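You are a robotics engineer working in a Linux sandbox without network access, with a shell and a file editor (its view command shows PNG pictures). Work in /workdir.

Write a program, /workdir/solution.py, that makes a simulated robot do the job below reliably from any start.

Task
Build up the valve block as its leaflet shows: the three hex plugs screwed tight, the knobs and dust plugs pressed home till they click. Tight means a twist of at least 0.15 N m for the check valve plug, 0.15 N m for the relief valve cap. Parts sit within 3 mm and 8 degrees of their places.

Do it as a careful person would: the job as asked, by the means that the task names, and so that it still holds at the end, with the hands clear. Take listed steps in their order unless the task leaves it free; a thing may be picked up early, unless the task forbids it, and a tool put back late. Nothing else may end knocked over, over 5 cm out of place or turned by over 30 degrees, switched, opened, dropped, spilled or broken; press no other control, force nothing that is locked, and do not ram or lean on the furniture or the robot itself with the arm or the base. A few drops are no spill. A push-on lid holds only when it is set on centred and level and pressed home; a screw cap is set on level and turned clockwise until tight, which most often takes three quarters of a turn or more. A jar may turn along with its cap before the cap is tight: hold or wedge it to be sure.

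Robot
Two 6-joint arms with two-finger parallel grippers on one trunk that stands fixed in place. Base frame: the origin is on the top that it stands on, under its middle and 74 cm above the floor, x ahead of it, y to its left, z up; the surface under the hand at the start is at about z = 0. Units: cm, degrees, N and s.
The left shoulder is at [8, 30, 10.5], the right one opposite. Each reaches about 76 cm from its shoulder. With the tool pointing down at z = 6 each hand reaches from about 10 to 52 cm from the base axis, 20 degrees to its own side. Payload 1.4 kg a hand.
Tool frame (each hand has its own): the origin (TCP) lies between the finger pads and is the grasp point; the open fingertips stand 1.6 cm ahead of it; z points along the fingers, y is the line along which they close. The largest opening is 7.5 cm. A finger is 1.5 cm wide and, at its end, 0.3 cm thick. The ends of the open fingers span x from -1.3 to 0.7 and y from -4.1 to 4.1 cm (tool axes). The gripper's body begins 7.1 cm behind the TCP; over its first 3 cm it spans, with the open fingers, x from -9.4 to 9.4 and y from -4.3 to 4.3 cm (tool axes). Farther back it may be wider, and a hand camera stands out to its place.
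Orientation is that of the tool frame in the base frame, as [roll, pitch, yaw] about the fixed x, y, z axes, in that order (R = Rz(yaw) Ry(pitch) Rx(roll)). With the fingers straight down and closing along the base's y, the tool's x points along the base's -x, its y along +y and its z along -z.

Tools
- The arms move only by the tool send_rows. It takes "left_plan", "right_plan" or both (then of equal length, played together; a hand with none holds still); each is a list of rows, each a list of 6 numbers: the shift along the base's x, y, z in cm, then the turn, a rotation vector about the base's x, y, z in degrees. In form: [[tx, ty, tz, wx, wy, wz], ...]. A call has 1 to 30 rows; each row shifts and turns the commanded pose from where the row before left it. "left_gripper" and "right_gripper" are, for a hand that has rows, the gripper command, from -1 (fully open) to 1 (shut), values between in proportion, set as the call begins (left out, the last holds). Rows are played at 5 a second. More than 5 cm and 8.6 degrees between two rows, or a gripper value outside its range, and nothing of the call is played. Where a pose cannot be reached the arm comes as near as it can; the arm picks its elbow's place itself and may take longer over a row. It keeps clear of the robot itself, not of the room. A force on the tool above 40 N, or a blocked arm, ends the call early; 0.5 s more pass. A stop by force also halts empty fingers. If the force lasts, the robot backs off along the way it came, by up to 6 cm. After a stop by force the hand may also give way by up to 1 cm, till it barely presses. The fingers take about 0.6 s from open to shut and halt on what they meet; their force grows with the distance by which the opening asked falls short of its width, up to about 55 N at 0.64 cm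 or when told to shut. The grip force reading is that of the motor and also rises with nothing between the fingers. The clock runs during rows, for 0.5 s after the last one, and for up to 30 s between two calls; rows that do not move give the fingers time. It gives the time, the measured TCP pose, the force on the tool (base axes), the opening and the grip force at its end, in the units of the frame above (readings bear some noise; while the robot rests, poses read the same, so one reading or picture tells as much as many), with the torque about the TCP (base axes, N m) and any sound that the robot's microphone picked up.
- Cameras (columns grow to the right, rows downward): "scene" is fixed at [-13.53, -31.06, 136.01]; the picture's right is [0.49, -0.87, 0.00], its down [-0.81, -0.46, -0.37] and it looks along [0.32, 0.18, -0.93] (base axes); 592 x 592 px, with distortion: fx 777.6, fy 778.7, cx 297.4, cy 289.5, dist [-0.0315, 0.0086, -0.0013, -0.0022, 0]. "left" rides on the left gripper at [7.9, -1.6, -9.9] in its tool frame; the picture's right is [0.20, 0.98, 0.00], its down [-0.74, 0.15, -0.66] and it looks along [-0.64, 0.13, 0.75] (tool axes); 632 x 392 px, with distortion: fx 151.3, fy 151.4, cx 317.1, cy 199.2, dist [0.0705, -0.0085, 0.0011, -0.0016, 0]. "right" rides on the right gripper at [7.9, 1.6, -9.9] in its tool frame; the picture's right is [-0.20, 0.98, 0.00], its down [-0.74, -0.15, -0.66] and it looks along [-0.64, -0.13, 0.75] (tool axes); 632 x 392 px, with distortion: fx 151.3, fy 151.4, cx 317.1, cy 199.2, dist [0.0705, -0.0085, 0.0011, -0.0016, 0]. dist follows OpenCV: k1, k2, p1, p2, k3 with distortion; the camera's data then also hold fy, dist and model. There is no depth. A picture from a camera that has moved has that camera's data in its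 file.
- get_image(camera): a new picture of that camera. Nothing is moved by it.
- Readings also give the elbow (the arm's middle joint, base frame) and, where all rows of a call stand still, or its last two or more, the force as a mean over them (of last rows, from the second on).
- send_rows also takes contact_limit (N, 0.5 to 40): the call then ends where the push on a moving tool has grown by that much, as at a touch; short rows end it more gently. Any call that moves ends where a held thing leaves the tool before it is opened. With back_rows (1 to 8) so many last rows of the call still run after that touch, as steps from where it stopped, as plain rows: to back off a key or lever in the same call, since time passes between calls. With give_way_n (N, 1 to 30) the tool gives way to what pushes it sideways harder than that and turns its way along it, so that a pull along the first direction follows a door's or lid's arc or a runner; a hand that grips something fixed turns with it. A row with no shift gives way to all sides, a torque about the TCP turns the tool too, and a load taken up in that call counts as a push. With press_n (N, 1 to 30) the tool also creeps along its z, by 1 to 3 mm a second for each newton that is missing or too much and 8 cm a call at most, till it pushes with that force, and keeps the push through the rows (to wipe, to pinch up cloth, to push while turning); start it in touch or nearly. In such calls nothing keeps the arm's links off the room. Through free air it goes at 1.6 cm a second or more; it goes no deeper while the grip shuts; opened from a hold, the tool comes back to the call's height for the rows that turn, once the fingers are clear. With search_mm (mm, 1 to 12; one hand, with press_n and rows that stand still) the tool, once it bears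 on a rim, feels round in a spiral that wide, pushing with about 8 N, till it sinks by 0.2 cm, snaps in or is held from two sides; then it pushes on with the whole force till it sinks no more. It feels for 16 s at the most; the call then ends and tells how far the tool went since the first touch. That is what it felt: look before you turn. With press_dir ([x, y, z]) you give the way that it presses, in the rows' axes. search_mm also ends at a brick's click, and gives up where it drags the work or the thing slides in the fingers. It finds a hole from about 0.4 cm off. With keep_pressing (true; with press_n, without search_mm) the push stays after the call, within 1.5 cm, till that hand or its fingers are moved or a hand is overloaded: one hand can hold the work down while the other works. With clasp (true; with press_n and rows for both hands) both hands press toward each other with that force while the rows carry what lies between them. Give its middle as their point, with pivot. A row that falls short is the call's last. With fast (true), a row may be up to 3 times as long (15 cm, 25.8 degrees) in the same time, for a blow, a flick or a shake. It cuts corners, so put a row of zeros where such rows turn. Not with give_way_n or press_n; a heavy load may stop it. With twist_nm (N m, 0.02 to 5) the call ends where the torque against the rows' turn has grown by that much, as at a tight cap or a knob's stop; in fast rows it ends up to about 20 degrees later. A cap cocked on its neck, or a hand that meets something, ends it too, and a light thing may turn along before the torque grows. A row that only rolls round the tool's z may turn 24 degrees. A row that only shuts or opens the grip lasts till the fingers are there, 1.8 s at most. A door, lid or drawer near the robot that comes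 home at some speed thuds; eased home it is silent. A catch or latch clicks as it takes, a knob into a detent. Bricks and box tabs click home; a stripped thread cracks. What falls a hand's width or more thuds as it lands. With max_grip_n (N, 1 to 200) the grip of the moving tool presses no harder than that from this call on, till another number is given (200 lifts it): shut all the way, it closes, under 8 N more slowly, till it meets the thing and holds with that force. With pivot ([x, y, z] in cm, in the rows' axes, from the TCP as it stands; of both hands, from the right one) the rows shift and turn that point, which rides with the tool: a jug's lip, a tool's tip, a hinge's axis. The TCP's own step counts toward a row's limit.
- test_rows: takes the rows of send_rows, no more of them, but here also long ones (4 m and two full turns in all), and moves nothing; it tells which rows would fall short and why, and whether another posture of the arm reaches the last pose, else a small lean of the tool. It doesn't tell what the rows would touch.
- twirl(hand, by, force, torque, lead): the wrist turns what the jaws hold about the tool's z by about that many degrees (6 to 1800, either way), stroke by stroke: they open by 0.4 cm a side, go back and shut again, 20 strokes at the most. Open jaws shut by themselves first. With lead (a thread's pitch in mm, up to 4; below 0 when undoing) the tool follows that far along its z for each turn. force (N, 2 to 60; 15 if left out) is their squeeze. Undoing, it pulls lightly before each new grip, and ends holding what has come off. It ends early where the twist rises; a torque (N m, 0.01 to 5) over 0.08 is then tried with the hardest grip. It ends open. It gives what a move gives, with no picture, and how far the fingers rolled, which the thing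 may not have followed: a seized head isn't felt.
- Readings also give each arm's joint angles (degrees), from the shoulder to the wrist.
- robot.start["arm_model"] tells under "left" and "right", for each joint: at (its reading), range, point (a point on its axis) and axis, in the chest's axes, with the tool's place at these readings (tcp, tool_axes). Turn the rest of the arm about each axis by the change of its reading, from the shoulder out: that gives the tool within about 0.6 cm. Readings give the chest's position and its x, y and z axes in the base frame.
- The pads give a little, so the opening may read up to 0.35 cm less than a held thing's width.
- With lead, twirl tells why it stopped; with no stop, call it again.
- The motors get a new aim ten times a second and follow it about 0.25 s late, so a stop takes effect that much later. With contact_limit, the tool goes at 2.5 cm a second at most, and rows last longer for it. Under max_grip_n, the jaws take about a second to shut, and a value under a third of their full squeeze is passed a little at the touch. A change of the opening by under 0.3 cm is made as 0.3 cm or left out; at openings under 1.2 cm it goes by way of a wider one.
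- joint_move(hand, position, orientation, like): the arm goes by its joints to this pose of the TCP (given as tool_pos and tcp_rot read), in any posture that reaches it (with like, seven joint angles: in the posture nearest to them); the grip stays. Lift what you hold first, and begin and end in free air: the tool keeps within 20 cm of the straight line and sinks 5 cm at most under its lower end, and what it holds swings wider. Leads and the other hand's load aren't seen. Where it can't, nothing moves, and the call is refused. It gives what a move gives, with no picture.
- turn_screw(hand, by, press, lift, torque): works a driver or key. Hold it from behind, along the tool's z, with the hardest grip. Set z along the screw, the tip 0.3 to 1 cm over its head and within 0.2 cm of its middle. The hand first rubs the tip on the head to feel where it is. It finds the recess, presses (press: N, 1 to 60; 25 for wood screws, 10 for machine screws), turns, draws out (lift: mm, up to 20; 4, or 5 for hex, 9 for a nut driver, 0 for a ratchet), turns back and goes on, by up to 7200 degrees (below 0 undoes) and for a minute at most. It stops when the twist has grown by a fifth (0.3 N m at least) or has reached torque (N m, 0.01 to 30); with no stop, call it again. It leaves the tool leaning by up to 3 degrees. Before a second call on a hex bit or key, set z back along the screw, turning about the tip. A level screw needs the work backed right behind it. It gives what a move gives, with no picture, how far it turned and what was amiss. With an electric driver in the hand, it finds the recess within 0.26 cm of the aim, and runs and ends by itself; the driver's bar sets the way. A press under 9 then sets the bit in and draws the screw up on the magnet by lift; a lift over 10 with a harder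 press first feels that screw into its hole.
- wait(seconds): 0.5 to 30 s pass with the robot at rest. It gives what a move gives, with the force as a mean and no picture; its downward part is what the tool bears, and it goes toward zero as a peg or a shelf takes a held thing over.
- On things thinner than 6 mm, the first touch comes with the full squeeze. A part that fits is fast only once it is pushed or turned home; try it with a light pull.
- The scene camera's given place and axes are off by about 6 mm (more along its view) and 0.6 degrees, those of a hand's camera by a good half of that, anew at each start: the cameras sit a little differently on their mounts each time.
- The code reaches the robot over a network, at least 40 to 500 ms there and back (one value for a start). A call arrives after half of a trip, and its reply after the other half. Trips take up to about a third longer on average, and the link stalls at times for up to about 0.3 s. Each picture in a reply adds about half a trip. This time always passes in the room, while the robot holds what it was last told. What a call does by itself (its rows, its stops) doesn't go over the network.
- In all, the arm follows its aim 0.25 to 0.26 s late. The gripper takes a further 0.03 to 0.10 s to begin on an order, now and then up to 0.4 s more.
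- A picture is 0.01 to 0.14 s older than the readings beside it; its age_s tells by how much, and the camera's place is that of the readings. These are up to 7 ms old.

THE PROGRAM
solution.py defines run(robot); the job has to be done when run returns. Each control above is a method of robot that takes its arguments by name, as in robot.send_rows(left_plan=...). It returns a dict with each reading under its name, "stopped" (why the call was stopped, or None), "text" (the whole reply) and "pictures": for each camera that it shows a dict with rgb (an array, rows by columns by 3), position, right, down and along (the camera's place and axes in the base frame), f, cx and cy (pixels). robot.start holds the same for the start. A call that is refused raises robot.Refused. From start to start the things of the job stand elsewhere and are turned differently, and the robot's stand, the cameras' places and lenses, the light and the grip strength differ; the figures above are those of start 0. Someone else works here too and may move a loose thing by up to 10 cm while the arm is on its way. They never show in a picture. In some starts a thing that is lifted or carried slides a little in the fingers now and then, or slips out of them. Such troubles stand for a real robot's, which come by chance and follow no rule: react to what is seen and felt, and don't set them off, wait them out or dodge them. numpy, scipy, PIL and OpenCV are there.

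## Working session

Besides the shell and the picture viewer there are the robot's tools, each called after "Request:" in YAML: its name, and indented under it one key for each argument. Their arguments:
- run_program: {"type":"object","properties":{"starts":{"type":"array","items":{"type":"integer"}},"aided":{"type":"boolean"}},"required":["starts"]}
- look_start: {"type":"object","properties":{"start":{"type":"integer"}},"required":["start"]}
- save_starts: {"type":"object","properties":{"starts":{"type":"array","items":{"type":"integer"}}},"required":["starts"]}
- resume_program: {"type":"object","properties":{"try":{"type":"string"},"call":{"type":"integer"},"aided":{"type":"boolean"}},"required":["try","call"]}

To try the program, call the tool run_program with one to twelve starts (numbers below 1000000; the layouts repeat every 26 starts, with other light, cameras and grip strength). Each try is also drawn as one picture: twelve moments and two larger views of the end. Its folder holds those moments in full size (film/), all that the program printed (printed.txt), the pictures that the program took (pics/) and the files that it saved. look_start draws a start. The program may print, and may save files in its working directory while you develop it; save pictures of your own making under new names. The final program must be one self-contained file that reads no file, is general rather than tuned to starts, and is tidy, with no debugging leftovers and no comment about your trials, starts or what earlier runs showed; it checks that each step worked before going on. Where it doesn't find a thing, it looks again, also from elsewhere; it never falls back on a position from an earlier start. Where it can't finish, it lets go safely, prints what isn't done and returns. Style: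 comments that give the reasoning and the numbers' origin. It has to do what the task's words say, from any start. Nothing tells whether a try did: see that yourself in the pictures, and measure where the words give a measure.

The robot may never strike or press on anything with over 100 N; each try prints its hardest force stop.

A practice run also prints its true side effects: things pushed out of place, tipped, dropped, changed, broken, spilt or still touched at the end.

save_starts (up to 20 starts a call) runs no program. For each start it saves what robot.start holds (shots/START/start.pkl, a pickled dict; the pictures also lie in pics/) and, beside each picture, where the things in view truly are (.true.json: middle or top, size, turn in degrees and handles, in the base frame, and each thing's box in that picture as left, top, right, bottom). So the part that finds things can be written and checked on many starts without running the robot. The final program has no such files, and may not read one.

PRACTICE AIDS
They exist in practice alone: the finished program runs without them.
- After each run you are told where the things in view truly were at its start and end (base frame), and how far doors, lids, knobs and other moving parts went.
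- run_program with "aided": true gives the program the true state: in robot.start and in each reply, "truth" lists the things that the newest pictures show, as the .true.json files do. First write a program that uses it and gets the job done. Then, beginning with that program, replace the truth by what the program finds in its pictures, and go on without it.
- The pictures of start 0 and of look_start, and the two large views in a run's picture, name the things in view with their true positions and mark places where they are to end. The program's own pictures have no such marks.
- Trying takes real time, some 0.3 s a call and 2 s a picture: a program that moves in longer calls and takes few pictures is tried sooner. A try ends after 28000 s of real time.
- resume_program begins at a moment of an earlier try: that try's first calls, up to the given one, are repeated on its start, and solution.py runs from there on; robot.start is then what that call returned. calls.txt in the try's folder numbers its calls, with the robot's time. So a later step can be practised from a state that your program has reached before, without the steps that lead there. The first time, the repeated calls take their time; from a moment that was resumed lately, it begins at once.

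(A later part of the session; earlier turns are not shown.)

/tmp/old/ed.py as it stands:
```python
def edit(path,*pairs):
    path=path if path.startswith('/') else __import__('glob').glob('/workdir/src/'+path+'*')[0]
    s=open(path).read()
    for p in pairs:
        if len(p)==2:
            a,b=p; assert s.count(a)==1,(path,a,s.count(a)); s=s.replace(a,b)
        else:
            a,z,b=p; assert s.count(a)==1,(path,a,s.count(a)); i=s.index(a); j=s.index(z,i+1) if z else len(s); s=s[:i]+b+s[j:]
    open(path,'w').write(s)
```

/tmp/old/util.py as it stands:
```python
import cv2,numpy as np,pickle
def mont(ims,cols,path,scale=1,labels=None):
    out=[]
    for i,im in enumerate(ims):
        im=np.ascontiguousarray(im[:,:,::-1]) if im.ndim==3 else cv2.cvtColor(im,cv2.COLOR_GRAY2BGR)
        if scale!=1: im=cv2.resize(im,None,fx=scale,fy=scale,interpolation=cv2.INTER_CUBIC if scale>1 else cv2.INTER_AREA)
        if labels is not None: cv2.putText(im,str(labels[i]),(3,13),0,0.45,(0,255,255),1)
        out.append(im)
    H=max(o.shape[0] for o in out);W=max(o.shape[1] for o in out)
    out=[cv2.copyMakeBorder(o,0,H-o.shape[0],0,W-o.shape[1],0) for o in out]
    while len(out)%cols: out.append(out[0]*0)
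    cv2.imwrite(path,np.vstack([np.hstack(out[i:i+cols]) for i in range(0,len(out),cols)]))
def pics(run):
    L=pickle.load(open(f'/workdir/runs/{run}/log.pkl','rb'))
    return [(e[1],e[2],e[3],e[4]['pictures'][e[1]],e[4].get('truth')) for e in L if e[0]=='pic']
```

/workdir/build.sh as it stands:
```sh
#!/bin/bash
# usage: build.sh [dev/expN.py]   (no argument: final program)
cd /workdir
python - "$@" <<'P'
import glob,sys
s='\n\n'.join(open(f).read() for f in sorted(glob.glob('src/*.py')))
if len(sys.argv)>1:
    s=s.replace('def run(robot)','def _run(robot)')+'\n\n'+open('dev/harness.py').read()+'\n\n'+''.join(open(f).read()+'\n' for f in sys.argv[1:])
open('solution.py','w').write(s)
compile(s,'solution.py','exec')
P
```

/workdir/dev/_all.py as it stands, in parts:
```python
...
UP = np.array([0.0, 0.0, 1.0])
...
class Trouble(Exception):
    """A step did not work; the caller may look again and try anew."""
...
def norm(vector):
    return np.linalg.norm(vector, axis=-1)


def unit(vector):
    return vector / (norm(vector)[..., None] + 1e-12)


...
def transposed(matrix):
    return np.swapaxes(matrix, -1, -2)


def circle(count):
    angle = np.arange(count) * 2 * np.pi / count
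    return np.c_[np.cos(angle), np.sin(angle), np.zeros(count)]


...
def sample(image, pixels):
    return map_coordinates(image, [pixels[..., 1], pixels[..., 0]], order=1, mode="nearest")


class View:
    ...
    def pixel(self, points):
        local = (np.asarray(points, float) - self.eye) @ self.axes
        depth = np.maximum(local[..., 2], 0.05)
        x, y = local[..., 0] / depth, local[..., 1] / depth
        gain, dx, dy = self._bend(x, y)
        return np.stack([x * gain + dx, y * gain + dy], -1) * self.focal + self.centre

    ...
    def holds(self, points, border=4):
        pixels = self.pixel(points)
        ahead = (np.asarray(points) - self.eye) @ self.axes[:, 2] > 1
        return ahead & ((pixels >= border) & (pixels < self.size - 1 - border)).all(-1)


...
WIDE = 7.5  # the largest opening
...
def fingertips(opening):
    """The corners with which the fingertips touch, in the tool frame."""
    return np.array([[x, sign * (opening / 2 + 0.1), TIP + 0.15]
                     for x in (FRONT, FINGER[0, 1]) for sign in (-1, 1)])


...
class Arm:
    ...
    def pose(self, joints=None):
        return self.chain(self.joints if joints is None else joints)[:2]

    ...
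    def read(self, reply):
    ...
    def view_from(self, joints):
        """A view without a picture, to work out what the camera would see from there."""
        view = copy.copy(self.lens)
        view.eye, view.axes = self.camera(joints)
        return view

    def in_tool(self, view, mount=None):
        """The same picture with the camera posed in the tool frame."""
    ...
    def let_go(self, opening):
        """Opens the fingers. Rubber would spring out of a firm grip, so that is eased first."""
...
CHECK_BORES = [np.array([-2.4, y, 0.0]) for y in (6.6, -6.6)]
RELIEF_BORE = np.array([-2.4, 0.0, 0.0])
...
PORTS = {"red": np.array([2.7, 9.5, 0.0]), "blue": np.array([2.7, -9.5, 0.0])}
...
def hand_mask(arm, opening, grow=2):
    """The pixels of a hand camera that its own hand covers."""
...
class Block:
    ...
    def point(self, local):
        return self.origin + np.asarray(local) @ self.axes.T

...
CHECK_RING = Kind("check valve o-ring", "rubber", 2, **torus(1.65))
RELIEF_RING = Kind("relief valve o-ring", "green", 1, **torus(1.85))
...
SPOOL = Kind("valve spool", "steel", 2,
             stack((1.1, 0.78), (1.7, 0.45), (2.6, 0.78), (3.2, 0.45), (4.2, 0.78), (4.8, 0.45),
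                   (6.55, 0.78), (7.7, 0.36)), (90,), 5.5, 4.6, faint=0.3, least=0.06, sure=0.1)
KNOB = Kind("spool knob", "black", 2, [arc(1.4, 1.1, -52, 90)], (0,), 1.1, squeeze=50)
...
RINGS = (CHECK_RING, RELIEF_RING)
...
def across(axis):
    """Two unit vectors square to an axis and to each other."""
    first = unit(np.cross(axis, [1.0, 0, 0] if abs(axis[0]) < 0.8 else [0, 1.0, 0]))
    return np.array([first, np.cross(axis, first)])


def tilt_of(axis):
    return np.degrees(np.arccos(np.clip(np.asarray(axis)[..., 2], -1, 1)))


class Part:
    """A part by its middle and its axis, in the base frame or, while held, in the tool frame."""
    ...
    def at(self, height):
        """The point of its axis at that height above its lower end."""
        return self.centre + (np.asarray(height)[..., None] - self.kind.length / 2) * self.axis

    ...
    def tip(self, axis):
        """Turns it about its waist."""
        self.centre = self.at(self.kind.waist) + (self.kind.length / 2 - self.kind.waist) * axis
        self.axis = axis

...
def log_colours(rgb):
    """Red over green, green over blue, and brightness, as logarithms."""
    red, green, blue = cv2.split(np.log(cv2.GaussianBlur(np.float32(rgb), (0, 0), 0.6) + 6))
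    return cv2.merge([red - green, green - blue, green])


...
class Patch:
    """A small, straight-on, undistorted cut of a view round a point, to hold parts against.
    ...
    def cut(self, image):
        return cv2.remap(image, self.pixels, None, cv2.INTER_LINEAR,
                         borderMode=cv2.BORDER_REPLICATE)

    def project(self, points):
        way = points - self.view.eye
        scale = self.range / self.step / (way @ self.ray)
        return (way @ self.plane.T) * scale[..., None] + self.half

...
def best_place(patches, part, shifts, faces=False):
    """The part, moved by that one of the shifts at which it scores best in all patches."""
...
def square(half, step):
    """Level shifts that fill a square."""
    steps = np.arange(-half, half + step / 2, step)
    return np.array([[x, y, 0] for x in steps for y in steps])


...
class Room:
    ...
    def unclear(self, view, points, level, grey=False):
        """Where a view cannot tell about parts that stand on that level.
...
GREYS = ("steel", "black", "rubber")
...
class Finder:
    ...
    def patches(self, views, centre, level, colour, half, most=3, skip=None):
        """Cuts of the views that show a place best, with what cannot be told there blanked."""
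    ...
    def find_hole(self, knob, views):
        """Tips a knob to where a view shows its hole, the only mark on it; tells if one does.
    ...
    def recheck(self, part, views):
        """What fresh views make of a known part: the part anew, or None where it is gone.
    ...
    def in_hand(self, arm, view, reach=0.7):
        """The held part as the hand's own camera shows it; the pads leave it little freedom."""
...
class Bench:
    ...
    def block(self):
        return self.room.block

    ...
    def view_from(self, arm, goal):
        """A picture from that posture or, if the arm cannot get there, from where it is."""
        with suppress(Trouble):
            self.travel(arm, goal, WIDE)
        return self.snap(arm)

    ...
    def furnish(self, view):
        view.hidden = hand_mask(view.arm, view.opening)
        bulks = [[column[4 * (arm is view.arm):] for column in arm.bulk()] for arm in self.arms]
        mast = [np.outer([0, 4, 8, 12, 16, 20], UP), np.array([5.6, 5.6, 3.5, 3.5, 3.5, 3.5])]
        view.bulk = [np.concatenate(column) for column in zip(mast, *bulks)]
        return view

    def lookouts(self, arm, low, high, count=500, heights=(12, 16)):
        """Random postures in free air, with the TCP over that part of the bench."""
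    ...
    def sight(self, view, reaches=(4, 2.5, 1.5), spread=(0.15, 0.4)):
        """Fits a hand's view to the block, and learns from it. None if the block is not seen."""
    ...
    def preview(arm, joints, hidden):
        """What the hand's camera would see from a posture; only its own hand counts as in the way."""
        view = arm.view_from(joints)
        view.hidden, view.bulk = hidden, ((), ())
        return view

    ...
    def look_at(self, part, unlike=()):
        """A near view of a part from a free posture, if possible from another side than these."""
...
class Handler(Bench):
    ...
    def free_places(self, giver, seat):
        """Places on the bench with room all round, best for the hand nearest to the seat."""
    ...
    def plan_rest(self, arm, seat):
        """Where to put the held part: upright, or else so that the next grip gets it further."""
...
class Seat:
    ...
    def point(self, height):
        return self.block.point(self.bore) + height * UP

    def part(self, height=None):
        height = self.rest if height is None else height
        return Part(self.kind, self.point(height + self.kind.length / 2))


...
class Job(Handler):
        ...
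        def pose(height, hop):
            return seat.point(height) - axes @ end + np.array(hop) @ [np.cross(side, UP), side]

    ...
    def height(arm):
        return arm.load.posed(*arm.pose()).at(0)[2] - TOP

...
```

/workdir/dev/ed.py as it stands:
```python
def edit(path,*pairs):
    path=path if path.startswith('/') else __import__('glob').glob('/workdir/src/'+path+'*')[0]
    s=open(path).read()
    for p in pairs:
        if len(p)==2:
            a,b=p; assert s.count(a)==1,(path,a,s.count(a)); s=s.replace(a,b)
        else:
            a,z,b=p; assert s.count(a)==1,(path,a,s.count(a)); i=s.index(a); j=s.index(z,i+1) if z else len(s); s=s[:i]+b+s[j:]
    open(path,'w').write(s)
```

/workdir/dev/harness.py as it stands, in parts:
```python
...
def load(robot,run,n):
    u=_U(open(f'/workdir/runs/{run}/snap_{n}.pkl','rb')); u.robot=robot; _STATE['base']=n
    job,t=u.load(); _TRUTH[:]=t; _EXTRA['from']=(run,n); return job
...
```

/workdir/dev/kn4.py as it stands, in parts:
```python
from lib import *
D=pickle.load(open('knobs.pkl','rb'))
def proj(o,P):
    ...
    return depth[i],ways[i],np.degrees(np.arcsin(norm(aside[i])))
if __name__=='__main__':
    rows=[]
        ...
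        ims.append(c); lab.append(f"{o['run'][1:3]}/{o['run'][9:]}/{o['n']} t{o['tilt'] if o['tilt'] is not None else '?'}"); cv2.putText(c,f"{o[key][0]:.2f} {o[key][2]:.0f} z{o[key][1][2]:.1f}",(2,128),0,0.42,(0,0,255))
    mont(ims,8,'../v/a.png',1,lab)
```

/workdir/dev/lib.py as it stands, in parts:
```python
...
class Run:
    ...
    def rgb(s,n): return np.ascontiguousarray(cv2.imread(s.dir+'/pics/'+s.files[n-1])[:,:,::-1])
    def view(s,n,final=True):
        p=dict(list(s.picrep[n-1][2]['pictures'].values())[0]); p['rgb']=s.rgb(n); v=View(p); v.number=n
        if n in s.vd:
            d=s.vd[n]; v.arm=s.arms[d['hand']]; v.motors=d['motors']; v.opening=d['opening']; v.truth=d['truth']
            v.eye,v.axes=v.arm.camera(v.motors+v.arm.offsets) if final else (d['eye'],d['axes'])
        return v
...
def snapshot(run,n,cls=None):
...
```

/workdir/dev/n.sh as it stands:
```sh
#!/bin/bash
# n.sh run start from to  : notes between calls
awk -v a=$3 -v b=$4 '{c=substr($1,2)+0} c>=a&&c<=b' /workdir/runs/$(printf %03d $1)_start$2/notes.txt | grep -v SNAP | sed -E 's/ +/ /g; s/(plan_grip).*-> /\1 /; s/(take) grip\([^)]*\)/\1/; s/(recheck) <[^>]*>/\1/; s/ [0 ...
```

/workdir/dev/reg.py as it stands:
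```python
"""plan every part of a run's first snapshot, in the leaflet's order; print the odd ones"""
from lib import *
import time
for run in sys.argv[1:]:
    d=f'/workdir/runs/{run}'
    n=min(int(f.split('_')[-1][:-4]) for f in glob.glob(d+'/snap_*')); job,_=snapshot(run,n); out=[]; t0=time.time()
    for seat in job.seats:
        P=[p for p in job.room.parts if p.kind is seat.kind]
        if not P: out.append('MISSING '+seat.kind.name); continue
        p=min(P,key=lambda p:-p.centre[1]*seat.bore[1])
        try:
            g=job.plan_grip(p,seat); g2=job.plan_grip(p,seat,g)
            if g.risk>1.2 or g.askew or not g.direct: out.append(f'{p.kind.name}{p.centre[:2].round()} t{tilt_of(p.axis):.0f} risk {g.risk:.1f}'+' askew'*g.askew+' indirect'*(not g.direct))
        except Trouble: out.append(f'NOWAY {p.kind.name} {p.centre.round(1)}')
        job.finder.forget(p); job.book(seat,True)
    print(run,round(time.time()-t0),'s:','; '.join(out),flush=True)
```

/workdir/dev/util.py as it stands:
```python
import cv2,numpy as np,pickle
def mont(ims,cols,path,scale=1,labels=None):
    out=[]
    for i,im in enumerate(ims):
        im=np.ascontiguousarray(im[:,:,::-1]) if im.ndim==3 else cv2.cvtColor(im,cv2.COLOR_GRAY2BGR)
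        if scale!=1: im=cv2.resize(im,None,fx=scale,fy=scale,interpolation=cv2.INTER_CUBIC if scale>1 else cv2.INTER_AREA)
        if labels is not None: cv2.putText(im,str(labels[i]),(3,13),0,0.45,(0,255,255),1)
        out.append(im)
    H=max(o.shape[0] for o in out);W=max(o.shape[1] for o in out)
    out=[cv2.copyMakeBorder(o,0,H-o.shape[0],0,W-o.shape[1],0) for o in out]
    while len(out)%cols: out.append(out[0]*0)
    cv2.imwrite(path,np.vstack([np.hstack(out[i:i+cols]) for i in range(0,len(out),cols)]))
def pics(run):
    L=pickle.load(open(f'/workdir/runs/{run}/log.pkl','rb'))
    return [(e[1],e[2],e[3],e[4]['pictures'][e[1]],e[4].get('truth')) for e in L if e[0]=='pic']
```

View /workdir/v/a.png

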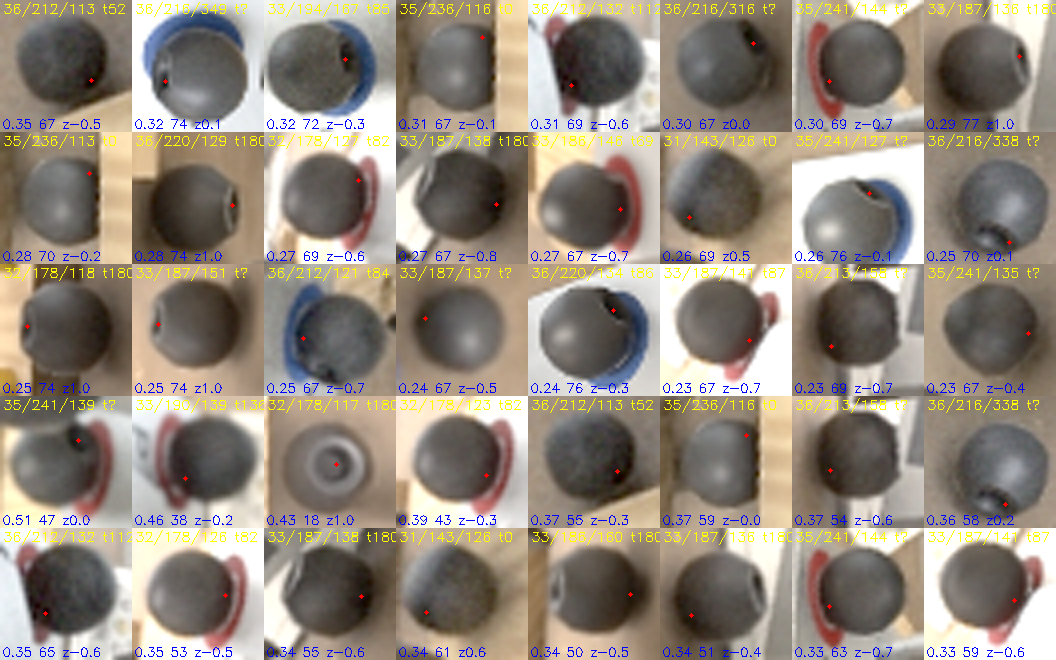

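```bash
cd /workdir/dev && export OMP_NUM_THREADS=1 && cat > kn5.py <<'E'
from lib import *
import sys
D=pickle.load(open('knobs.pkl','rb'))
def proj(o,P):
    way=P-o['eye']; sc=o['range']/0.12/(way@o['ray']); return (way@o['plane'].T)*sc[...,None]+o['half']
def det(o,hi=1.0,rh=0.22,end=0.68,marg=0.3,k=2,lim=1.1,kh=8):
    A=square(hi,0.04)[:,:2]+1e-6; A=A[norm(A)<hi]
    light=log_colours(o['rgb'])[...,2]
    out=unit(A); side=out@[[0,1],[-1,0]]; cs=np.sqrt(1-norm(A)**2)[:,None,None]
    c=circle(8); mid=1.1*A[:,None]
    hole=mid+rh*(c[:,:1]*side[:,None]+c[:,1:2]*cs*out[:,None])
    ring=mid+(end*c[:5,:1]*side[:,None]-c[:5,1:2]*((end-marg)*cs+marg)*out[:,None])
    ring*=np.minimum(1,lim/norm(ring))[...,None]
    h,f=(sample(light,proj(o,o['middle']+x@o['plane'])) for x in (hole,ring))
    depth=np.sort(f,1)[:,:k].mean(1)-np.sort(h,1)[:,:kh].mean(1); i=depth.argmax()
    return depth[i],A[i]@o['plane']-cs[i,0,0]*o['ray'],np.degrees(np.arcsin(norm(A[i])))
def sheet(S,key='a',cols=10,z=104):
    ims=[];lab=[]
    for o in S:
        c=o['rgb'].astype(float); c=np.clip(255*(c/255)**0.6*1.3,0,255).astype(np.uint8); h=o['half']; c=cv2.resize(c[h-16:h+17,h-16:h+17],(z,z),interpolation=cv2.INTER_CUBIC)
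        p=(proj(o,o['middle']+1.1*o[key][1])-h+16.5)*z/33; cv2.circle(c,tuple(int(x) for x in p),1,(255,0,0),-1)
        ims.append(c); lab.append(f"{o['i']} t{o['tilt'] if o['tilt'] is not None else '?'}"); cv2.putText(c,f"{o[key][0]:.2f} {o[key][2]:.0f} {o[key][1][2]:.1f}",(2,z-4),0,0.4,(0,0,255))
    mont(ims,cols,'../v/a.png',1,lab)
for i,o in enumerate(D): o['i']=i
if __name__=='__main__':
    for o in D: o['a']=det(o,0.985)
    U=[o for o in D if o['tilt']==0]
    print(np.percentile([o['a'][0] for o in U],[50,90,99,100]))
    S=sorted(D,key=lambda o:-o['a'][0]); a=int(sys.argv[1]); sheet(S[a:a+90])
E
python kn5.py 0
```

```text
[0.09 0.15 0.36 0.4 ]
```

View /workdir/v/a.png

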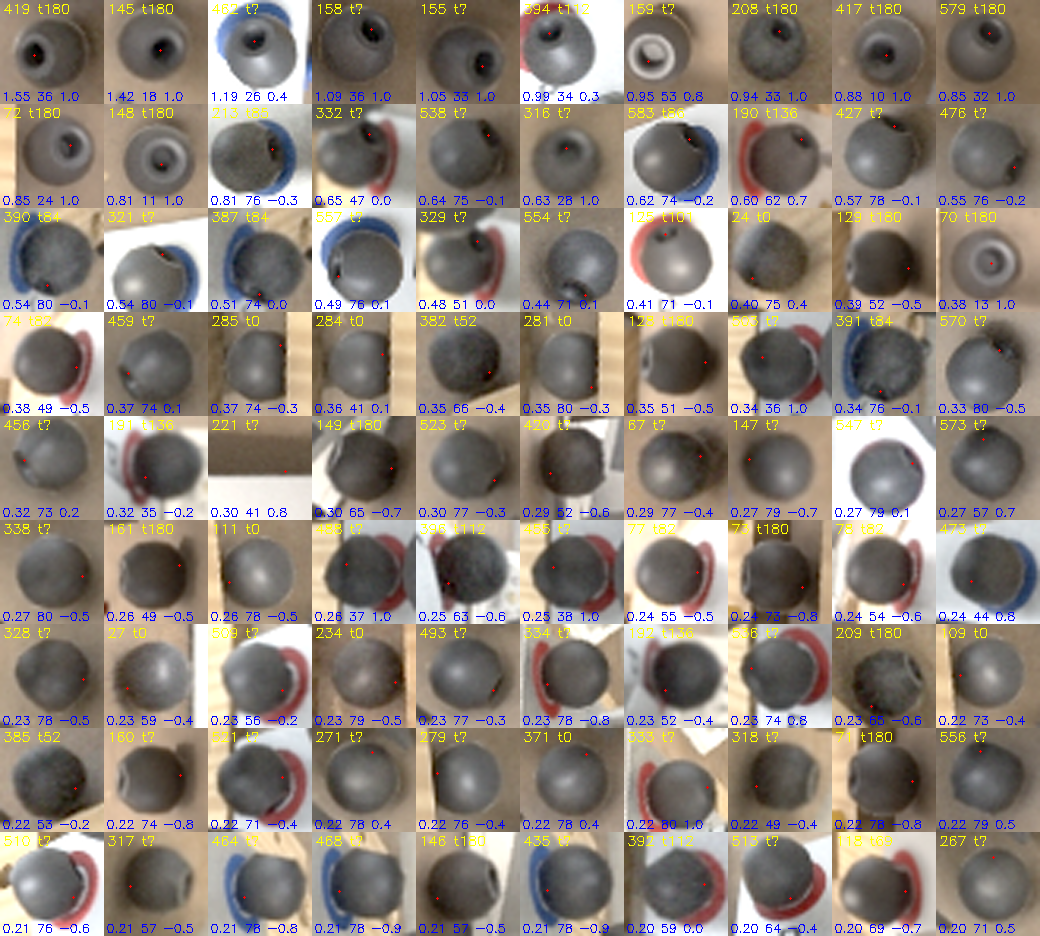

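```bash
cd /workdir/dev && export OMP_NUM_THREADS=1 && cat > kn6.py <<'E'
from lib import *
ims=[];lab=[]
for rn,ns in [((36,212),[118,119,126,127,133,134]),((36,220),[126,131,132,138]),((36,213),[135,159]),((36,216),[137,145,152])]:
    r=Run(rn)
    for n in ns:
        e=r.vd[n]; v=r.view(n,False); a=v.arm; a.motors=e['motors']; L=a.in_tool(v)
        if e['load'] is None: continue
        k=Part(KNOB,*e['load'][1:]); im=cv2.resize(v.rgb[150:250,270:370],None,fx=2.2,fy=2.2,interpolation=cv2.INTER_CUBIC)
        c=k.at(1.1); ray=unit(c-L.eye); P=c+1.4*circle(40)[:,:2]@across(ray)
        for p in L.pixel(P): cv2.circle(im,tuple(int(x) for x in (p+0.5-[270,150])*2.2),0,(0,255,0),-1)
        for p in L.pixel(fingertips(e['opening'])): cv2.circle(im,tuple(int(x) for x in (p+0.5-[270,150])*2.2),2,(255,0,0),-1)
        A=a.pose()[1]; T=[t for t in (e['truth'] or []) if t['name']=='spool knob' and norm(np.array(t['centre'])-e['eye'])<16]
        tt=(np.array(T[0]['centre'])-e['eye'])@e['axes']@L.axes.T+L.eye if T else None
        print(rn,n,'belief',k.centre,'truth(tool)',tt,'tilt',round(tilt_of(-A[:,2])),'sign',np.sign(A[2,0]),e['why'][-2:])
        ims.append(im); lab.append(f'{rn[1]} {n}')
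mont(ims,5,'../v/a.png',1,lab)
E
python kn6.py
```

```text
(36, 212) 118 belief [-0.22 -0.    0.98] truth(tool) [0.2  0.07 0.76] tilt 24 sign -1.0 ['fetch', 'take']
(36, 212) 119 belief [-0.42 -0.    1.07] truth(tool) [ 0.17 -0.02  0.79] tilt 24 sign -1.0 ['hover', 'align']
(36, 212) 126 belief [0.29 0.03 1.15] truth(tool) [0.55 0.11 0.66] tilt 43 sign -1.0 ['fetch', 'take']
(36, 212) 127 belief [0.06 0.03 1.36] truth(tool) [0.2  0.17 0.78] tilt 46 sign 1.0 ['set_down', 'align']
(36, 212) 133 belief [ 0.23 -0.    1.22] truth(tool) [ 0.28 -0.03  0.97] tilt 43 sign -1.0 ['fetch', 'take']
(36, 212) 134 belief [-0.26 -0.    1.67] truth(tool) [-0.28  0.19  1.22] tilt 45 sign 1.0 ['set_down', 'align']
(36, 220) 126 belief [-0.01  0.    1.08] truth(tool) [-0.23  0.07  0.97] tilt 24 sign 1.0 ['fetch', 'take']
(36, 220) 131 belief [ 0.09 -0.01  1.31] truth(tool) [ 0.22 -0.12  1.14] tilt 43 sign -1.0 ['fetch', 'take']
(36, 220) 132 belief [-0.11 -0.01  1.49] truth(tool) [-0.21  0.09  1.15] tilt 46 sign 1.0 ['set_down', 'align']
(36, 220) 138 belief [ 0.15 -0.    0.99] truth(tool) [ 8.34  6.4  -7.73] tilt 43 sign -1.0 ['fetch', 'take']
(36, 213) 135 belief [-0.04 -0.    0.94] truth(tool) None tilt 12 sign -1.0 ['fetch', 'take']
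(36, 213) 159 belief [ 0.01 -0.    1.19] truth(tool) [ 0.07 -0.    1.18] tilt 50 sign -1.0 ['fetch', 'take']
(36, 216) 137 belief [ 0.09 -0.    0.82] truth(tool) None tilt 0 sign 1.0 ['fetch', 'take']
(36, 216) 145 belief [0.16 0.   1.09] truth(tool) [ 8.04  6.62 -7.54] tilt 43 sign -1.0 ['fetch', 'take']
(36, 216) 152 belief [-0.05 -0.    1.13] truth(tool) None tilt 1 sign 1.0 ['fetch', 'take']
```

View /workdir/v/a.png

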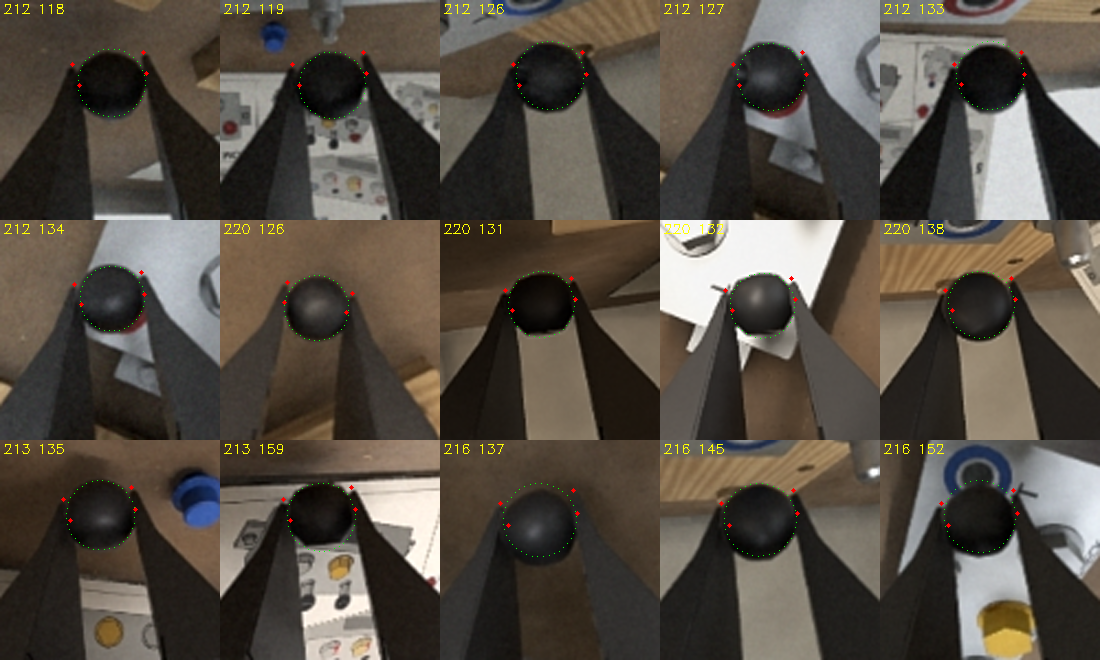

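```bash
cd /workdir/dev && W=170 ./n.sh 36 247 276 400 | grep -v "height\|look_at\|recheck\|plan_grip\|hover\|over \|ring_offset" | head -40; cat calls.py; python calls.py 36 247 284 291; python calls.py 36 247 385 391
```

```text
[284 p63] touch grip(left tilt 25 op 1.8 direct True askew False risk 0.4 left 25 q [ 69. 4. 124. 52. 115. -1.]) -> -0.07405854630118691 | 
[286 p64] look <check valve o-ring [20.9 11.56 2.88] t0 g2.4 m0.52> shift [ 0. -0.05 0. ] truth-belief [-0.1 -0.06 0.02] tilt 0
[290 p64] STOP left stopped in row 4 (left hand): the held thing left the tool; the commanded pose is now the measured one []
[290 p64] !! take Dropped the check valve o-ring has left the fingers
[290 p64] RECOVER
[293 p64] FIT [check valve o-ring +6.6] cpu 61
[302 p65] touch grip(left tilt 25 op 1.8 direct True askew False risk 0.4 left 25 q [ 27. 6. 122. 53. 65. -3.]) -> -0.028611130751910352 | 
[304 p66] look <check valve o-ring [21.06 11.67 2.88] t0 g2.7 m0.52> shift [0. 0. 0.] truth-belief [0.24 0.03 0.02] tilt 11
[308 p66] STOP left stopped in row 5 (left hand): the held thing left the tool; the commanded pose is now the measured one []
[308 p66] !! take Dropped the check valve o-ring has left the fingers
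[308 p66] RECOVER
[311 p66] FIT [check valve o-ring +6.6] cpu 63
[323 p68] touch grip(left tilt 25 op 1.8 direct True askew False risk 0.1 left 25 q [ 73. -7. 135. 45. 114. -18.]) -> -0.12892027727181626 | 
[325 p69] look <check valve o-ring [19.79 12.46 2.88] t0 g1.9 m0.40> shift [-0.05 0.11 0. ] truth-belief [ 0.11 -0.46 -0.18] tilt 31
[330 p69] !! take Trouble the fingers shut to 0.0 cm, which is no check valve o-ring
[330 p69] RECOVER
[332 p69] STOCK
[370 p87] FIT [check valve o-ring +6.6] cpu 84
[378 p88] touch grip(right tilt 25 op 1.8 direct True askew False risk 0.4 left 25 q [-38. 13. 113. 55. 115. 2.]) -> -0.042824967763366306 | 
[380 p89] look <check valve o-ring [ 22.76 -52.66 2.88] t0 g2.7 m0.61> shift [-0.11 0.05 0. ] truth-belief [0.04 0.06 0.02] tilt 0
[389 p90] in_hand right pic90 -> <check valve o-ring [-0.18 -1.11 2.23] t155 g1.5 m0.38> | shift [-0.29 -0.11 0.05]
[389 p90] take <check valve o-ring [ 22.76 -52.66 2.88] t0 g3.4 m0.60> pic88 -> None | pic90 w 0.49 truth-belief(tool) [ 0.16 -0.06 0.15] tilt 1
[390 p90] STOP right stopped in row 3 (right hand): the held thing left the tool; the commanded pose is now the measured one []
[390 p90] !! travel Dropped the check valve o-ring has left the fingers
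[390 p90] RECOVER
[393 p90] SEARCH check valve o-ring [ 26.4 -49.58 5.45]
from lib import *
import sys
def calls(rn,a,b):
    r=Run(rn)
    for i in range(a-1,b):
        n,k,q=r.log[i]
        if n!='send_rows': print(i+1,n); continue
        h='left' if 'left_plan' in k else 'right'; rows=np.array(k[h+'_plan'])
        print(i+1,h[0],len(rows),'sum',rows.sum(0).round(1),{x.replace(h+'_',''):round(y,2) for x,y in k.items() if 'plan' not in x},'pos',np.array(q[h+'_tool_pos']),'rot',np.round(q[h+'_tcp_rot']),'F',np.round(q[h+'_wrist_force']),'w',q[h+'_width'],(q['stopped'] or '')[:20],q.get('heard') or '')
if __name__=='__main__': calls((int(sys.argv[1]),int(sys.argv[2])),int(sys.argv[3]),int(sys.argv[4]))
284 l 2 sum [-0.2  4.2 -0.6  1.5 -0.5  0.2] {'gripper': 0.52} pos [20.25 12.38  6.69] rot [155.  -2. 111.] F [-1. -2.  1.] w 1.76  
285 l 4 sum [-0.4 -0.1 -1.6  1.4  0.5 -0.4] {'gripper': 0.52} pos [20.16 12.21  5.57] rot [155.  -3. 110.] F [-0.  0.  1.] w 1.76  
286 get_image
287 l 4 sum [-0.5 -0.1 -0.9 -0.7  1.4 -0. ] {} pos [19.98 12.16  4.87] rot [155.  -2. 110.] F [-0. -0.  1.] w 1.76  
288 l 5 sum [ 0.5  0.3 -0.4  0.4 -0.7  1. ] {} pos [20.12 12.26  4.54] rot [155.  -2. 111.] F [-0. -0.  2.] w 1.76  
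289 l 7 sum [0. 0. 0. 0. 0. 0.] {'gripper': 1.0, 'max_grip_n': 14} pos [20.19 12.35  4.55] rot [155.  -3. 111.] F [-2. -1.  4.] w 0.49  
290 l 7 sum [-0.2 -1.   3.3 -2.4 -0.1 -0.9] {} pos [20.16 12.07  6.26] rot [155.  -3. 110.] F [ 0. -0. -1.] w 0.0 stopped in row 4 (le 
291 l 7 sum [0. 0. 0. 0. 0. 0.] {'gripper': 1.0, 'max_grip_n': 2} pos [20.2  12.12  6.28] rot [155.  -3. 110.] F [ 0. -0. -0.] w 0.0  
385 r 4 sum [ 0.3  0.2  0.6 -0.3 -0.7 -0.1] {} pos [ 23.78 -52.45   4.68] rot [-155.    6.  135.] F [-1.  0.  0.] w 1.81  
386 r 5 sum [-0.   0.1 -1.1 -0.3  1.   0.6] {} pos [ 23.92 -52.45   4.29] rot [-155.    6.  136.] F [-0. -0.  1.] w 1.81  
387 r 7 sum [0. 0. 0. 0. 0. 0.] {'gripper': 1.0, 'max_grip_n': 14} pos [ 23.94 -52.4    4.27] rot [-155.    6.  136.] F [0. 0. 2.] w 0.49  
388 r 7 sum [-0.  -0.7  3.5 -1.3 -1.6 -1.1] {} pos [ 23.51 -52.44   6.21] rot [-155.    6.  135.] F [ 0.  1. -2.] w 0.49  
389 get_image
390 r 20 sum [ -3.8  40.4   3.1  -1.3   7.3 110.8] {} pos [ 27.12 -48.59   6.81] rot [-154.    6.  148.] F [ 2. -0. -0.] w 0.0 stopped in row 3 (ri 
391 r 7 sum [0. 0. 0. 0. 0. 0.] {'gripper': 1.0, 'max_grip_n': 2} pos [ 27.09 -48.61   6.79] rot [-154.    6.  148.] F [-0.  0.  0.] w 0.0  
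```

```bash
cd /workdir/runs && grep -H "Dropped" 03[1-6]_start*/notes.txt | sed -E 's/\/notes.txt:/ /; s/ +/ /g; s/has left the fingers//' | cut -c1-110; grep -l "" 03[1-6]_start*/notes.txt | wc -l
```

```text
031_start131 [283 p70 527s] !! take Dropped the relief valve o-ring 
031_start138 [283 p66 545s] !! take Dropped the relief valve o-ring 
032_start164 [77 p30 164s] !! travel Dropped the relief poppet 
032_start166 [77 p30 187s] !! take Dropped the relief poppet 
033_start186 [73 p29 181s] !! travel Dropped the relief poppet 
033_start186 [101 p37 246s] !! travel Dropped the relief poppet 
033_start194 [499 p88 1009s] !! take Dropped the check valve plug 
035_start235 [834 p126 1703s] !! take Dropped the valve spool 
035_start251 [120 p42 325s] !! take Dropped the relief poppet 
036_start247 [290 p64 521s] !! take Dropped the check valve o-ring 
036_start247 [308 p66 550s] !! take Dropped the check valve o-ring 
036_start247 [390 p90 725s] !! travel Dropped the check valve o-ring 
60
```

```bash
cd /workdir/dev && export OMP_NUM_THREADS=1 && cat > e13.py <<'E'
from ed import edit
edit('55',
('    def find_hole(self, knob, views):','    def recheck(','''    def find_hole(self, knob, views):
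        """Tips a knob to where a view shows its hole, the only mark on it; tells if one does.

        The hole is darker than the ball beside it and inward of it, also when it is seen at the
        very rim. Its brightness is lower by a logarithm of 0.4 to 1.5, a shadow's by less.
        """
        level, options = self.room.level(knob.centre), [(0.42, None)]
        aside = square(1.0, 0.04)[:, :2]
        aside = aside[(norm(aside) < 0.985) & (norm(aside) > 0.01), None]
        facing = np.sqrt(1 - norm(aside) ** 2)[..., None]
        beside, inward = circle(8)[:, :1] * unit(aside) @ [[0, 1], [-1, 0]], circle(8)[:, 1:2]
        hole = KNOB.waist * aside + 0.22 * (beside - inward * facing * unit(aside))
        ball = (KNOB.waist * aside + 0.68 * beside - inward * (0.3 + 0.38 * facing) * unit(aside))
        ball = (ball * np.minimum(1, KNOB.waist / norm(ball))[..., None])[:, :5]
        for patch in self.patches(views, knob.centre, level, "black", 2.0, 6, knob):
            middle = best_place([patch], knob, square(0.8, 0.1)).at(KNOB.waist)
            light = log_colours(patch.cut(patch.view.rgb))[..., 2]
            inner, outer = (sample(light, patch.project(middle + spots @ patch.plane))
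                            for spots in (hole, ball))
            depth = np.sort(outer, 1)[:, :2].mean(1) - inner.mean(1)
            if patch.range < 28:
                options.append((depth.max(),
                                (facing * patch.ray - aside @ patch.plane)[depth.argmax(), 0]))
        axis = max(options, key=lambda option: option[0])[1]
        if axis is not None:
            knob.tip(axis)
            if not knob.perched:
                knob.centre[2], knob.perched = level + KNOB.depth(axis), True
        return axis is not None

'''),
('''        """The held part as the hand's own camera shows it; the pads leave it little freedom."""''','        return best_place([patch], held, shifts)','''        """The held part as the hand's own camera shows it.

        Between the pads it cannot be off to the side. Its height was felt, so a shift across
        the line of sight is more likely a level one.
        """
        held, kind, axes = arm.load, arm.load.kind, arm.pose()[1]
        patch = Patch(arm.in_tool(view), held.centre, np.hypot(kind.length / 2, kind.radius), 0.08)
        patch.known *= 1 - patch.cut(np.float32(hand_mask(arm, arm.width, 1)))
        way = unit((axes @ np.cross(patch.ray, [0, 1, 0]) * [8, 8, 1]) @ axes * [1, 0, 1])
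        shifts = (square(reach, 0.03) @ axes if kind in RINGS
                  else np.outer(np.arange(-reach, reach + 0.01, 0.02), way))
'''),
("        self.emptied = []  # spots from which a perched part has been taken","        self.emptied = []  # spots from which a spool has been taken"),
("if part.gain > 0.6 * best and part.match > 0.2}","if part.gain > 0.6 * best and part.match > max(kind.least, 0.2)}"),
)
edit('70',
('''        if part.perched and not part.lodged:
            self.finder.emptied.append(part.centre)
            self.room.pegs += [(part.centre - 0.5 * UP, UP, 1.3, 0.9)] * ring
''','''        if part.perched and ring:
            self.room.pegs.append((part.centre - 0.5 * UP, UP, 1.3, 0.9))
        if part.perched and kind is SPOOL:
            self.finder.emptied.append(part.centre)
'''),
("miss.min() + 15 if kind is KNOB","miss.min() + 40 if kind is KNOB"),
('''        """Looks at a part from three sides to tell how it lies, or where it has gone."""
        views = list(views)
        while len(views) < 3:''','''        """Looks at a part from several sides to tell how it lies, or where it has gone."""
        views = list(views)
        while len(views) < (4 if part.kind is KNOB else 3):'''),
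)
edit('50',
("        rods += [(arm.base, UP, 5.0, 13.5) for arm in self.arms] + self.pegs\n",
'''        rods += [(arm.base, UP, 5.0, 13.5) for arm in self.arms]
        rods += [peg for peg in self.pegs  # an O-ring may have fallen back onto its peg
                 if not any(part.perched and norm(part.centre - peg[0]) < 1.5 for part in skip)]
'''))
edit('60',
('''        """A near view of a part from a free posture, if possible from another side than these."""
''','''        """A near view of a part from a free posture, if possible from another side than these.

        A knob's hole may be anywhere round it, so its views are to be as far apart as can be.
        """
        apart, lowest = (2.0, 4.5) if part.kind is KNOB else (0.8, self.room.level(part.centre) + 5)
'''),
("(level + 5, 14)):","(lowest, 14)):"),
("fresh = min([0.8] + [","fresh = min([apart] + ["))
edit('80',
('''            if "snap" in arm.heard:
                break''','''            if "snap" in arm.heard or self.height(arm) < seat.rest - 1.2:  # or it has slid off
                break'''))
E
python e13.py && cat > t6.py <<'E'
from lib import *
import time
# 216: views and detection
job,t=snapshot('036_start216',996); r=Run((36,216))
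k=[p for p in job.room.parts if p.kind is KNOB][0]; print(k.centre)
V=[job.furnish(r.view(n,False)) for n in (132,133,134)]
for v in V: v.arm=[a for a in job.arms if a.hand==v.arm.hand][0]; v.bulk=((),())
t0=time.time(); print(job.finder.find_hole(k,V),k.axis,time.time()-t0)
def vf(arm,j): v=arm.view_from(j); v.j=j; return v
job.view_from=vf
for c in [k.centre,job.block.point(PORTS['blue'])+1.1*UP,np.array([44.6,5,1.3]),np.array([21,-50,1.3])]:
    p=Part(KNOB,c); views=[]
    for i in range(4): views.append(job.look_at(p,views))
    W=np.array([v.eye-c for v in views]); print(c,[(round(np.degrees(np.arctan2(w[1],w[0]))),round(np.degrees(np.arcsin(unit(w)[2]))),round(norm(w))) for w in W],
      [ (( (np.cos(np.radians(e))*circle(72)+np.sin(np.radians(e))*UP)@unit(W).T).max(1)>np.cos(np.radians(76))).mean().round(2) for e in (0,-20,-38)])
E
python t6.py
```

```text
[ 49.25 -44.48   1.25]
True [-0.94  0.34  0.05] 0.07417058944702148
[ 49.11 -44.43   1.4 ] [(125, 59, 15), (-148, 60, 18), (175, 40, 21), (77, 65, 14)] [np.float64(0.69), np.float64(0.28), np.float64(0.0)]
[ 28.86 -19.65   7.6 ] [(126, 54, 13), (-98, 22, 17), (-165, 32, 11), (-17, 46, 18)] [np.float64(0.97), np.float64(0.76), np.float64(0.42)]
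[44.6  5.   1.3] [(-81, 80, 15), (136, 49, 19), (-164, 42, 18), (-106, 35, 18)] [np.float64(0.72), np.float64(0.57), np.float64(0.14)]
[ 21.  -50.    1.3] [(-174, 72, 15), (56, 34, 21), (119, 37, 19), (88, 63, 18)] [np.float64(0.68), np.float64(0.49), np.float64(0.21)]
```

```bash
cd /workdir/dev && export OMP_NUM_THREADS=1 && cat > e14.py <<'E'
from ed import edit
edit('60',
('    def look_at(self, part, unlike=()):',None,'''    def look_at(self, part, unlike=()):
        """A near view of a part from a free posture, if possible from another side than these.

        A knob's hole may be anywhere round it, and shows up to 72 degrees off the line of sight.
        """
        level, grey = self.room.level(part.centre), part.kind.colour in GREYS
        probes = part.centre + np.vstack([np.zeros(3), part.kind.radius * circle(6)])
        earlier = unit(np.reshape([view.eye for view in unlike], (-1, 3)) - part.centre)
        sides = unit(np.vstack([circle(24) + rise * UP for rise in (0.3, -0.1, -0.6)]))
        sides, options = sides[(sides @ earlier.T < 0.3).all(1)], []
        for arm in self.able:
            hidden = hand_mask(arm, WIDE, 6)
            for joints in self.lookouts(arm, part.centre[:2] - 14, part.centre[:2] + 14, 300,
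                                        (4.5 if part.kind is KNOB else level + 5, 14)):
                view = self.preview(arm, joints, hidden)
                way = view.eye - part.centre
                if view.holds(probes, 25).all():
                    clear = 1 - self.room.unclear(view, probes, level, grey).mean()
                    fresh = norm(unit(way) - earlier).min(initial=0.8)
                    if part.kind is KNOB:
                        fresh = (sides @ unit(way) > 0.3).sum() / 10
                    options.append((clear ** 3 * (0.3 + fresh) / max(norm(way), 15), arm, joints))
        if not options:
            raise Trouble(f"there is no view of the {part.kind.name}")
        return self.view_from(*max(options, key=lambda option: option[0])[1:])
'''))
E
python e14.py; python t6.py | sed 's/np.float64//g'
```

```text
[ 49.25 -44.48   1.25]
True [-0.94  0.34  0.05] 0.0729830265045166
[ 49.11 -44.43   1.4 ] [(118, 40, 17), (-148, 60, 18), (-118, 51, 16), (77, 65, 14)] [(0.79), (0.44), (0.0)]
[ 28.86 -19.65   7.6 ] [(50, 36, 13), (-149, 33, 15), (-67, 30, 19), (113, 32, 18)] [(1.0), (0.99), (0.62)]
[44.6  5.   1.3] [(172, 45, 15), (-108, 51, 16), (95, 34, 24), (-106, 35, 18)] [(0.85), (0.75), (0.28)]
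[ 21.  -50.    1.3] [(99, 47, 15), (-97, 82, 18), (47, 36, 20), (172, 40, 21)] [(0.75), (0.64), (0.1)]
```

```bash
cd /workdir/dev && export OMP_NUM_THREADS=1 && python calls.py 36 247 264 272; python calls.py 36 270 320 326; cd ../runs; for d in 03[56]_start*; do echo -n "$d "; grep -h "hardest" $d/*.txt 2>/dev/null | head -1; grep -c "STOP" $d/notes.txt; done | tr '\n' ' '; grep -h "STOP" 03[56]_start*/notes.txt | cut -c1-110
```

```text
264 get_image
265 r 3 sum [-0.4  0.3 -0.7 -0.7  0.8 -0.3] {} pos [ 23.52 -22.05   9.07] rot [155.   2. 176.] F [ 2. -1.  1.] w 0.47  
266 r 4 sum [ 0.1 -0.3 -0.6 -0.1  0.7 -0.4] {} pos [ 23.44 -22.2    8.72] rot [155.   2. 175.] F [0. 1. 1.] w 0.47  
267 r 4 sum [-0.  -0.  -0.5 -0.1  0.9 -0. ] {} pos [ 23.56 -22.25   8.27] rot [155.   1. 175.] F [-0.  1.  2.] w 0.47  
268 r 7 sum [0. 0. 0. 0. 0. 0.] {'gripper': 1.0, 'max_grip_n': 2} pos [ 23.57 -22.25   8.25] rot [155.   1. 175.] F [-0.  1.  2.] w 0.49  
269 r 4 sum [0. 0. 0. 0. 0. 0.] {'gripper': 0.69} pos [ 23.51 -21.96   8.44] rot [154.   1. 175.] F [ 1.  1. -0.] w 0.79 stopped in row 1 (ri 
270 r 6 sum [ 0.2 -1.4  2.8 -0.4 -1.6  0. ] {'max_grip_n': 200} pos [ 23.41 -23.3   10.65] rot [154.   1. 175.] F [-1. -0. -2.] w 1.09  
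271 get_image
272 r 20 sum [ -0.1   4.1  -0.3 -22.5 -16.7  88.8] {'gripper': -1.0} pos [ 22.97 -19.78  10.61] rot [-177.    2.  -95.] F [-2. -1. -1.] w 7.5  
320 r 4 sum [ 0.2 -0.2 -0.1 -0.7 -0.6  0. ] {} pos [ 24.79 -12.11   8.5 ] rot [ 155.   -1. -148.] F [0. 0. 0.] w 0.46  
321 r 4 sum [ 0.1 -0.2 -0.1 -0.8 -0.5 -0. ] {} pos [ 24.95 -12.15   8.46] rot [ 155.   -0. -148.] F [-1. -1. -2.] w 0.46  
322 r 4 sum [-0.5 -0.2 -0.8 -1.2  2.  -0.9] {} pos [ 24.97 -12.16   8.19] rot [ 155.   -1. -149.] F [-0.  1.  1.] w 0.46  
323 r 7 sum [0. 0. 0. 0. 0. 0.] {'gripper': 1.0, 'max_grip_n': 2} pos [ 24.95 -12.18   8.16] rot [ 156.   -1. -149.] F [ 0. -2.  3.] w 0.48  
324 r 4 sum [0. 0. 0. 0. 0. 0.] {'gripper': 0.69} pos [ 24.85 -11.94   8.3 ] rot [ 155.   -1. -149.] F [1. 1. 1.] w 1.18 stopped in row 1 (ri 
325 r 6 sum [ 0.9 -1.1  2.9  0.6 -1.4  0. ] {'max_grip_n': 200} pos [ 25.43 -13.11  10.26] rot [ 155.   -1. -149.] F [-0.  0. -2.] w 1.2  
326 get_image
035_start235 1 035_start236 1 035_start237 0 035_start240 0 035_start241 0 035_start243 1 035_start244 3 035_start250 0 035_start251 1 035_start252 0 036_start208 0 036_start212 1 036_start213 0 036_start216 1 036_start220 1 036_start222 0 036_start223 0 036_start245 0 036_start247 4 036_start270 2 [834 p126 1703s]     STOP right stopped in row 7 (right hand): the held thing left the tool; the commanded pos
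[269 p61 561s]     STOP right stopped in row 1 (right hand): the force on the tool passed its limit at 40 N (t
[80 p32 191s]     STOP left None ['left hand out of reach, approached as far as the arm can: row 12 (row 12: t
[76 p30 182s]     STOP left None ['left hand out of reach, approached as far as the arm can: row 13 (row 13: t
[77 p30 183s]     STOP left None ['left hand out of reach, approached as far as the arm can: row 1 (row 1: the
[84 p31 193s]     STOP left None ['left hand out of reach, approached as far as the arm can: row 2 (row 2: the
[120 p42 325s]     STOP right stopped in row 3 (right hand): the held thing left the tool; the commanded pose 
[1078 p157 2120s]     STOP right None ["right hand out of reach, approached as far as the arm can: row 10 (row
[651 p100 1339s]     STOP left stopped in row 4 (left hand): the held thing left the tool; the commanded pose 
[895 p138 1820s]     STOP right stopped in row 4 (right hand): the arm was blocked; the commanded pose is now 
[269 p60 484s]     STOP right stopped in row 1 (right hand): the force on the tool passed its limit at 40 N (t
[290 p64 521s]     STOP left stopped in row 4 (left hand): the held thing left the tool; the commanded pose is
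[308 p66 550s]     STOP left stopped in row 5 (left hand): the held thing left the tool; the commanded pose is
[390 p90 725s]     STOP right stopped in row 3 (right hand): the held thing left the tool; the commanded pose 
[324 p67 573s]     STOP right stopped in row 1 (right hand): the force on the tool passed its limit at 40 N (t
[556 p95 1045s]     STOP right None ["right hand out of reach, approached as far as the arm can: row 1 (row 1:
```

```bash
cd /workdir/dev && export OMP_NUM_THREADS=1 && python - <<'E'
from ed import edit
edit('70',('''        arm.let_go(opening or arm.width + 0.7)
''','''        arm.let_go(opening or max(arm.width + 0.7, 1.25))  # under 1.2 cm it would overshoot
'''))
edit('80',("(RELIEF_RING, [RELIEF_BORE], 0.2, 0.2,","(RELIEF_RING, [RELIEF_BORE], 0.25, 0.25,"),("(CHECK_RING, CHECK_BORES, 0.2, 0.2,","(CHECK_RING, CHECK_BORES, 0.25, 0.25,"))
E
cat > t7.py <<'E'
from lib import *
job,t=snapshot('036_start213',1033); r=Run((36,213)); e=r.vd[159]
arm=[a for a in job.arms if a.hand==e['hand']][0]; arm.read([x for x in r.log[:e['call']] if 'left_tool_pos' in x[2]][-1][2])
v=r.view(159,False); v.arm=arm; arm.load=Part(KNOB,*e['load'][1:]); f=job.finder.in_hand(arm,v); print(arm.load.centre,f.centre,f.match,f.axis)
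seat=[s for s in job.seats if not s.done][0]
for ld in (arm.load,f,Part(KNOB,[0.46,0,0.65],f.axis)):
    arm.load=ld
    try: p=job.plan_rest(arm,seat); print(p[0],tilt_of(p[3].axis))
    except Trouble as x: print(x)
E
python t7.py; python reg.py 035_start240 2>&1 | tail -22 | cut -c1-120; cd ..; ./build.sh dev/job.py
```

```text
[ 0.01 -0.    1.19] [ 0.11 -0.    1.19] 0.40610978961688643 [ 0.85 -0.02  0.53]
[ 29.28 -10.25   8.36] 78.85171824861237
[ 29.34 -10.35   8.26] 75.85240760188164
there is no place for the spool knob
035_start240 22 s: check spring[32. -2.] t0 risk 1.8; return spring[30. 13.] t0 risk 1.6
```

```bash
cd /workdir/dev && export OMP_NUM_THREADS=1 && python - <<'E'
from ed import edit
edit('70',('        if kind is KNOB and tilt:  # a ball','        return points.reshape(-1, 3), np.tile','''        middles, depths = axes @ held.centre, kind.depth(axes @ held.axis)
        if kind is KNOB and tilt:  # the middle of a ball of 1.4 cm, over a hole of 1.03 cm
            places = np.array([place for place in self.block.point(list(PORTS.values()))
                               if all(norm(part.centre - place) > 3 for part in self.room.parts)])
            middles, depths = axes @ held.at(kind.waist), 0.95
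        else:
            places = self.free_places(arm, seat)[:48:4]
        tips = -(fingertips(arm.width + 0.7) @ transposed(axes))[..., 2].min(1)
        heights = np.maximum(depths - middles[:, 2], tips) + 0.03
        points = places[:, None] - middles * [1, 1, 0] + np.outer(heights, UP)
        cost = np.maximum(miss, 2) / 3 + np.arange(len(places))[:, None] / 4
'''))
E
python t7.py;  cd ..; ./build.sh dev/job.py
```

```text
[ 0.01 -0.    1.19] [ 0.11 -0.    1.19] 0.40610978961688643 [ 0.85 -0.02  0.53]
[ 29.28 -10.25   8.37] 78.85171824861237
[ 29.34 -10.35   8.27] 75.85240760188164
[ 29.27 -10.23   8.07] 75.85240760188164
```

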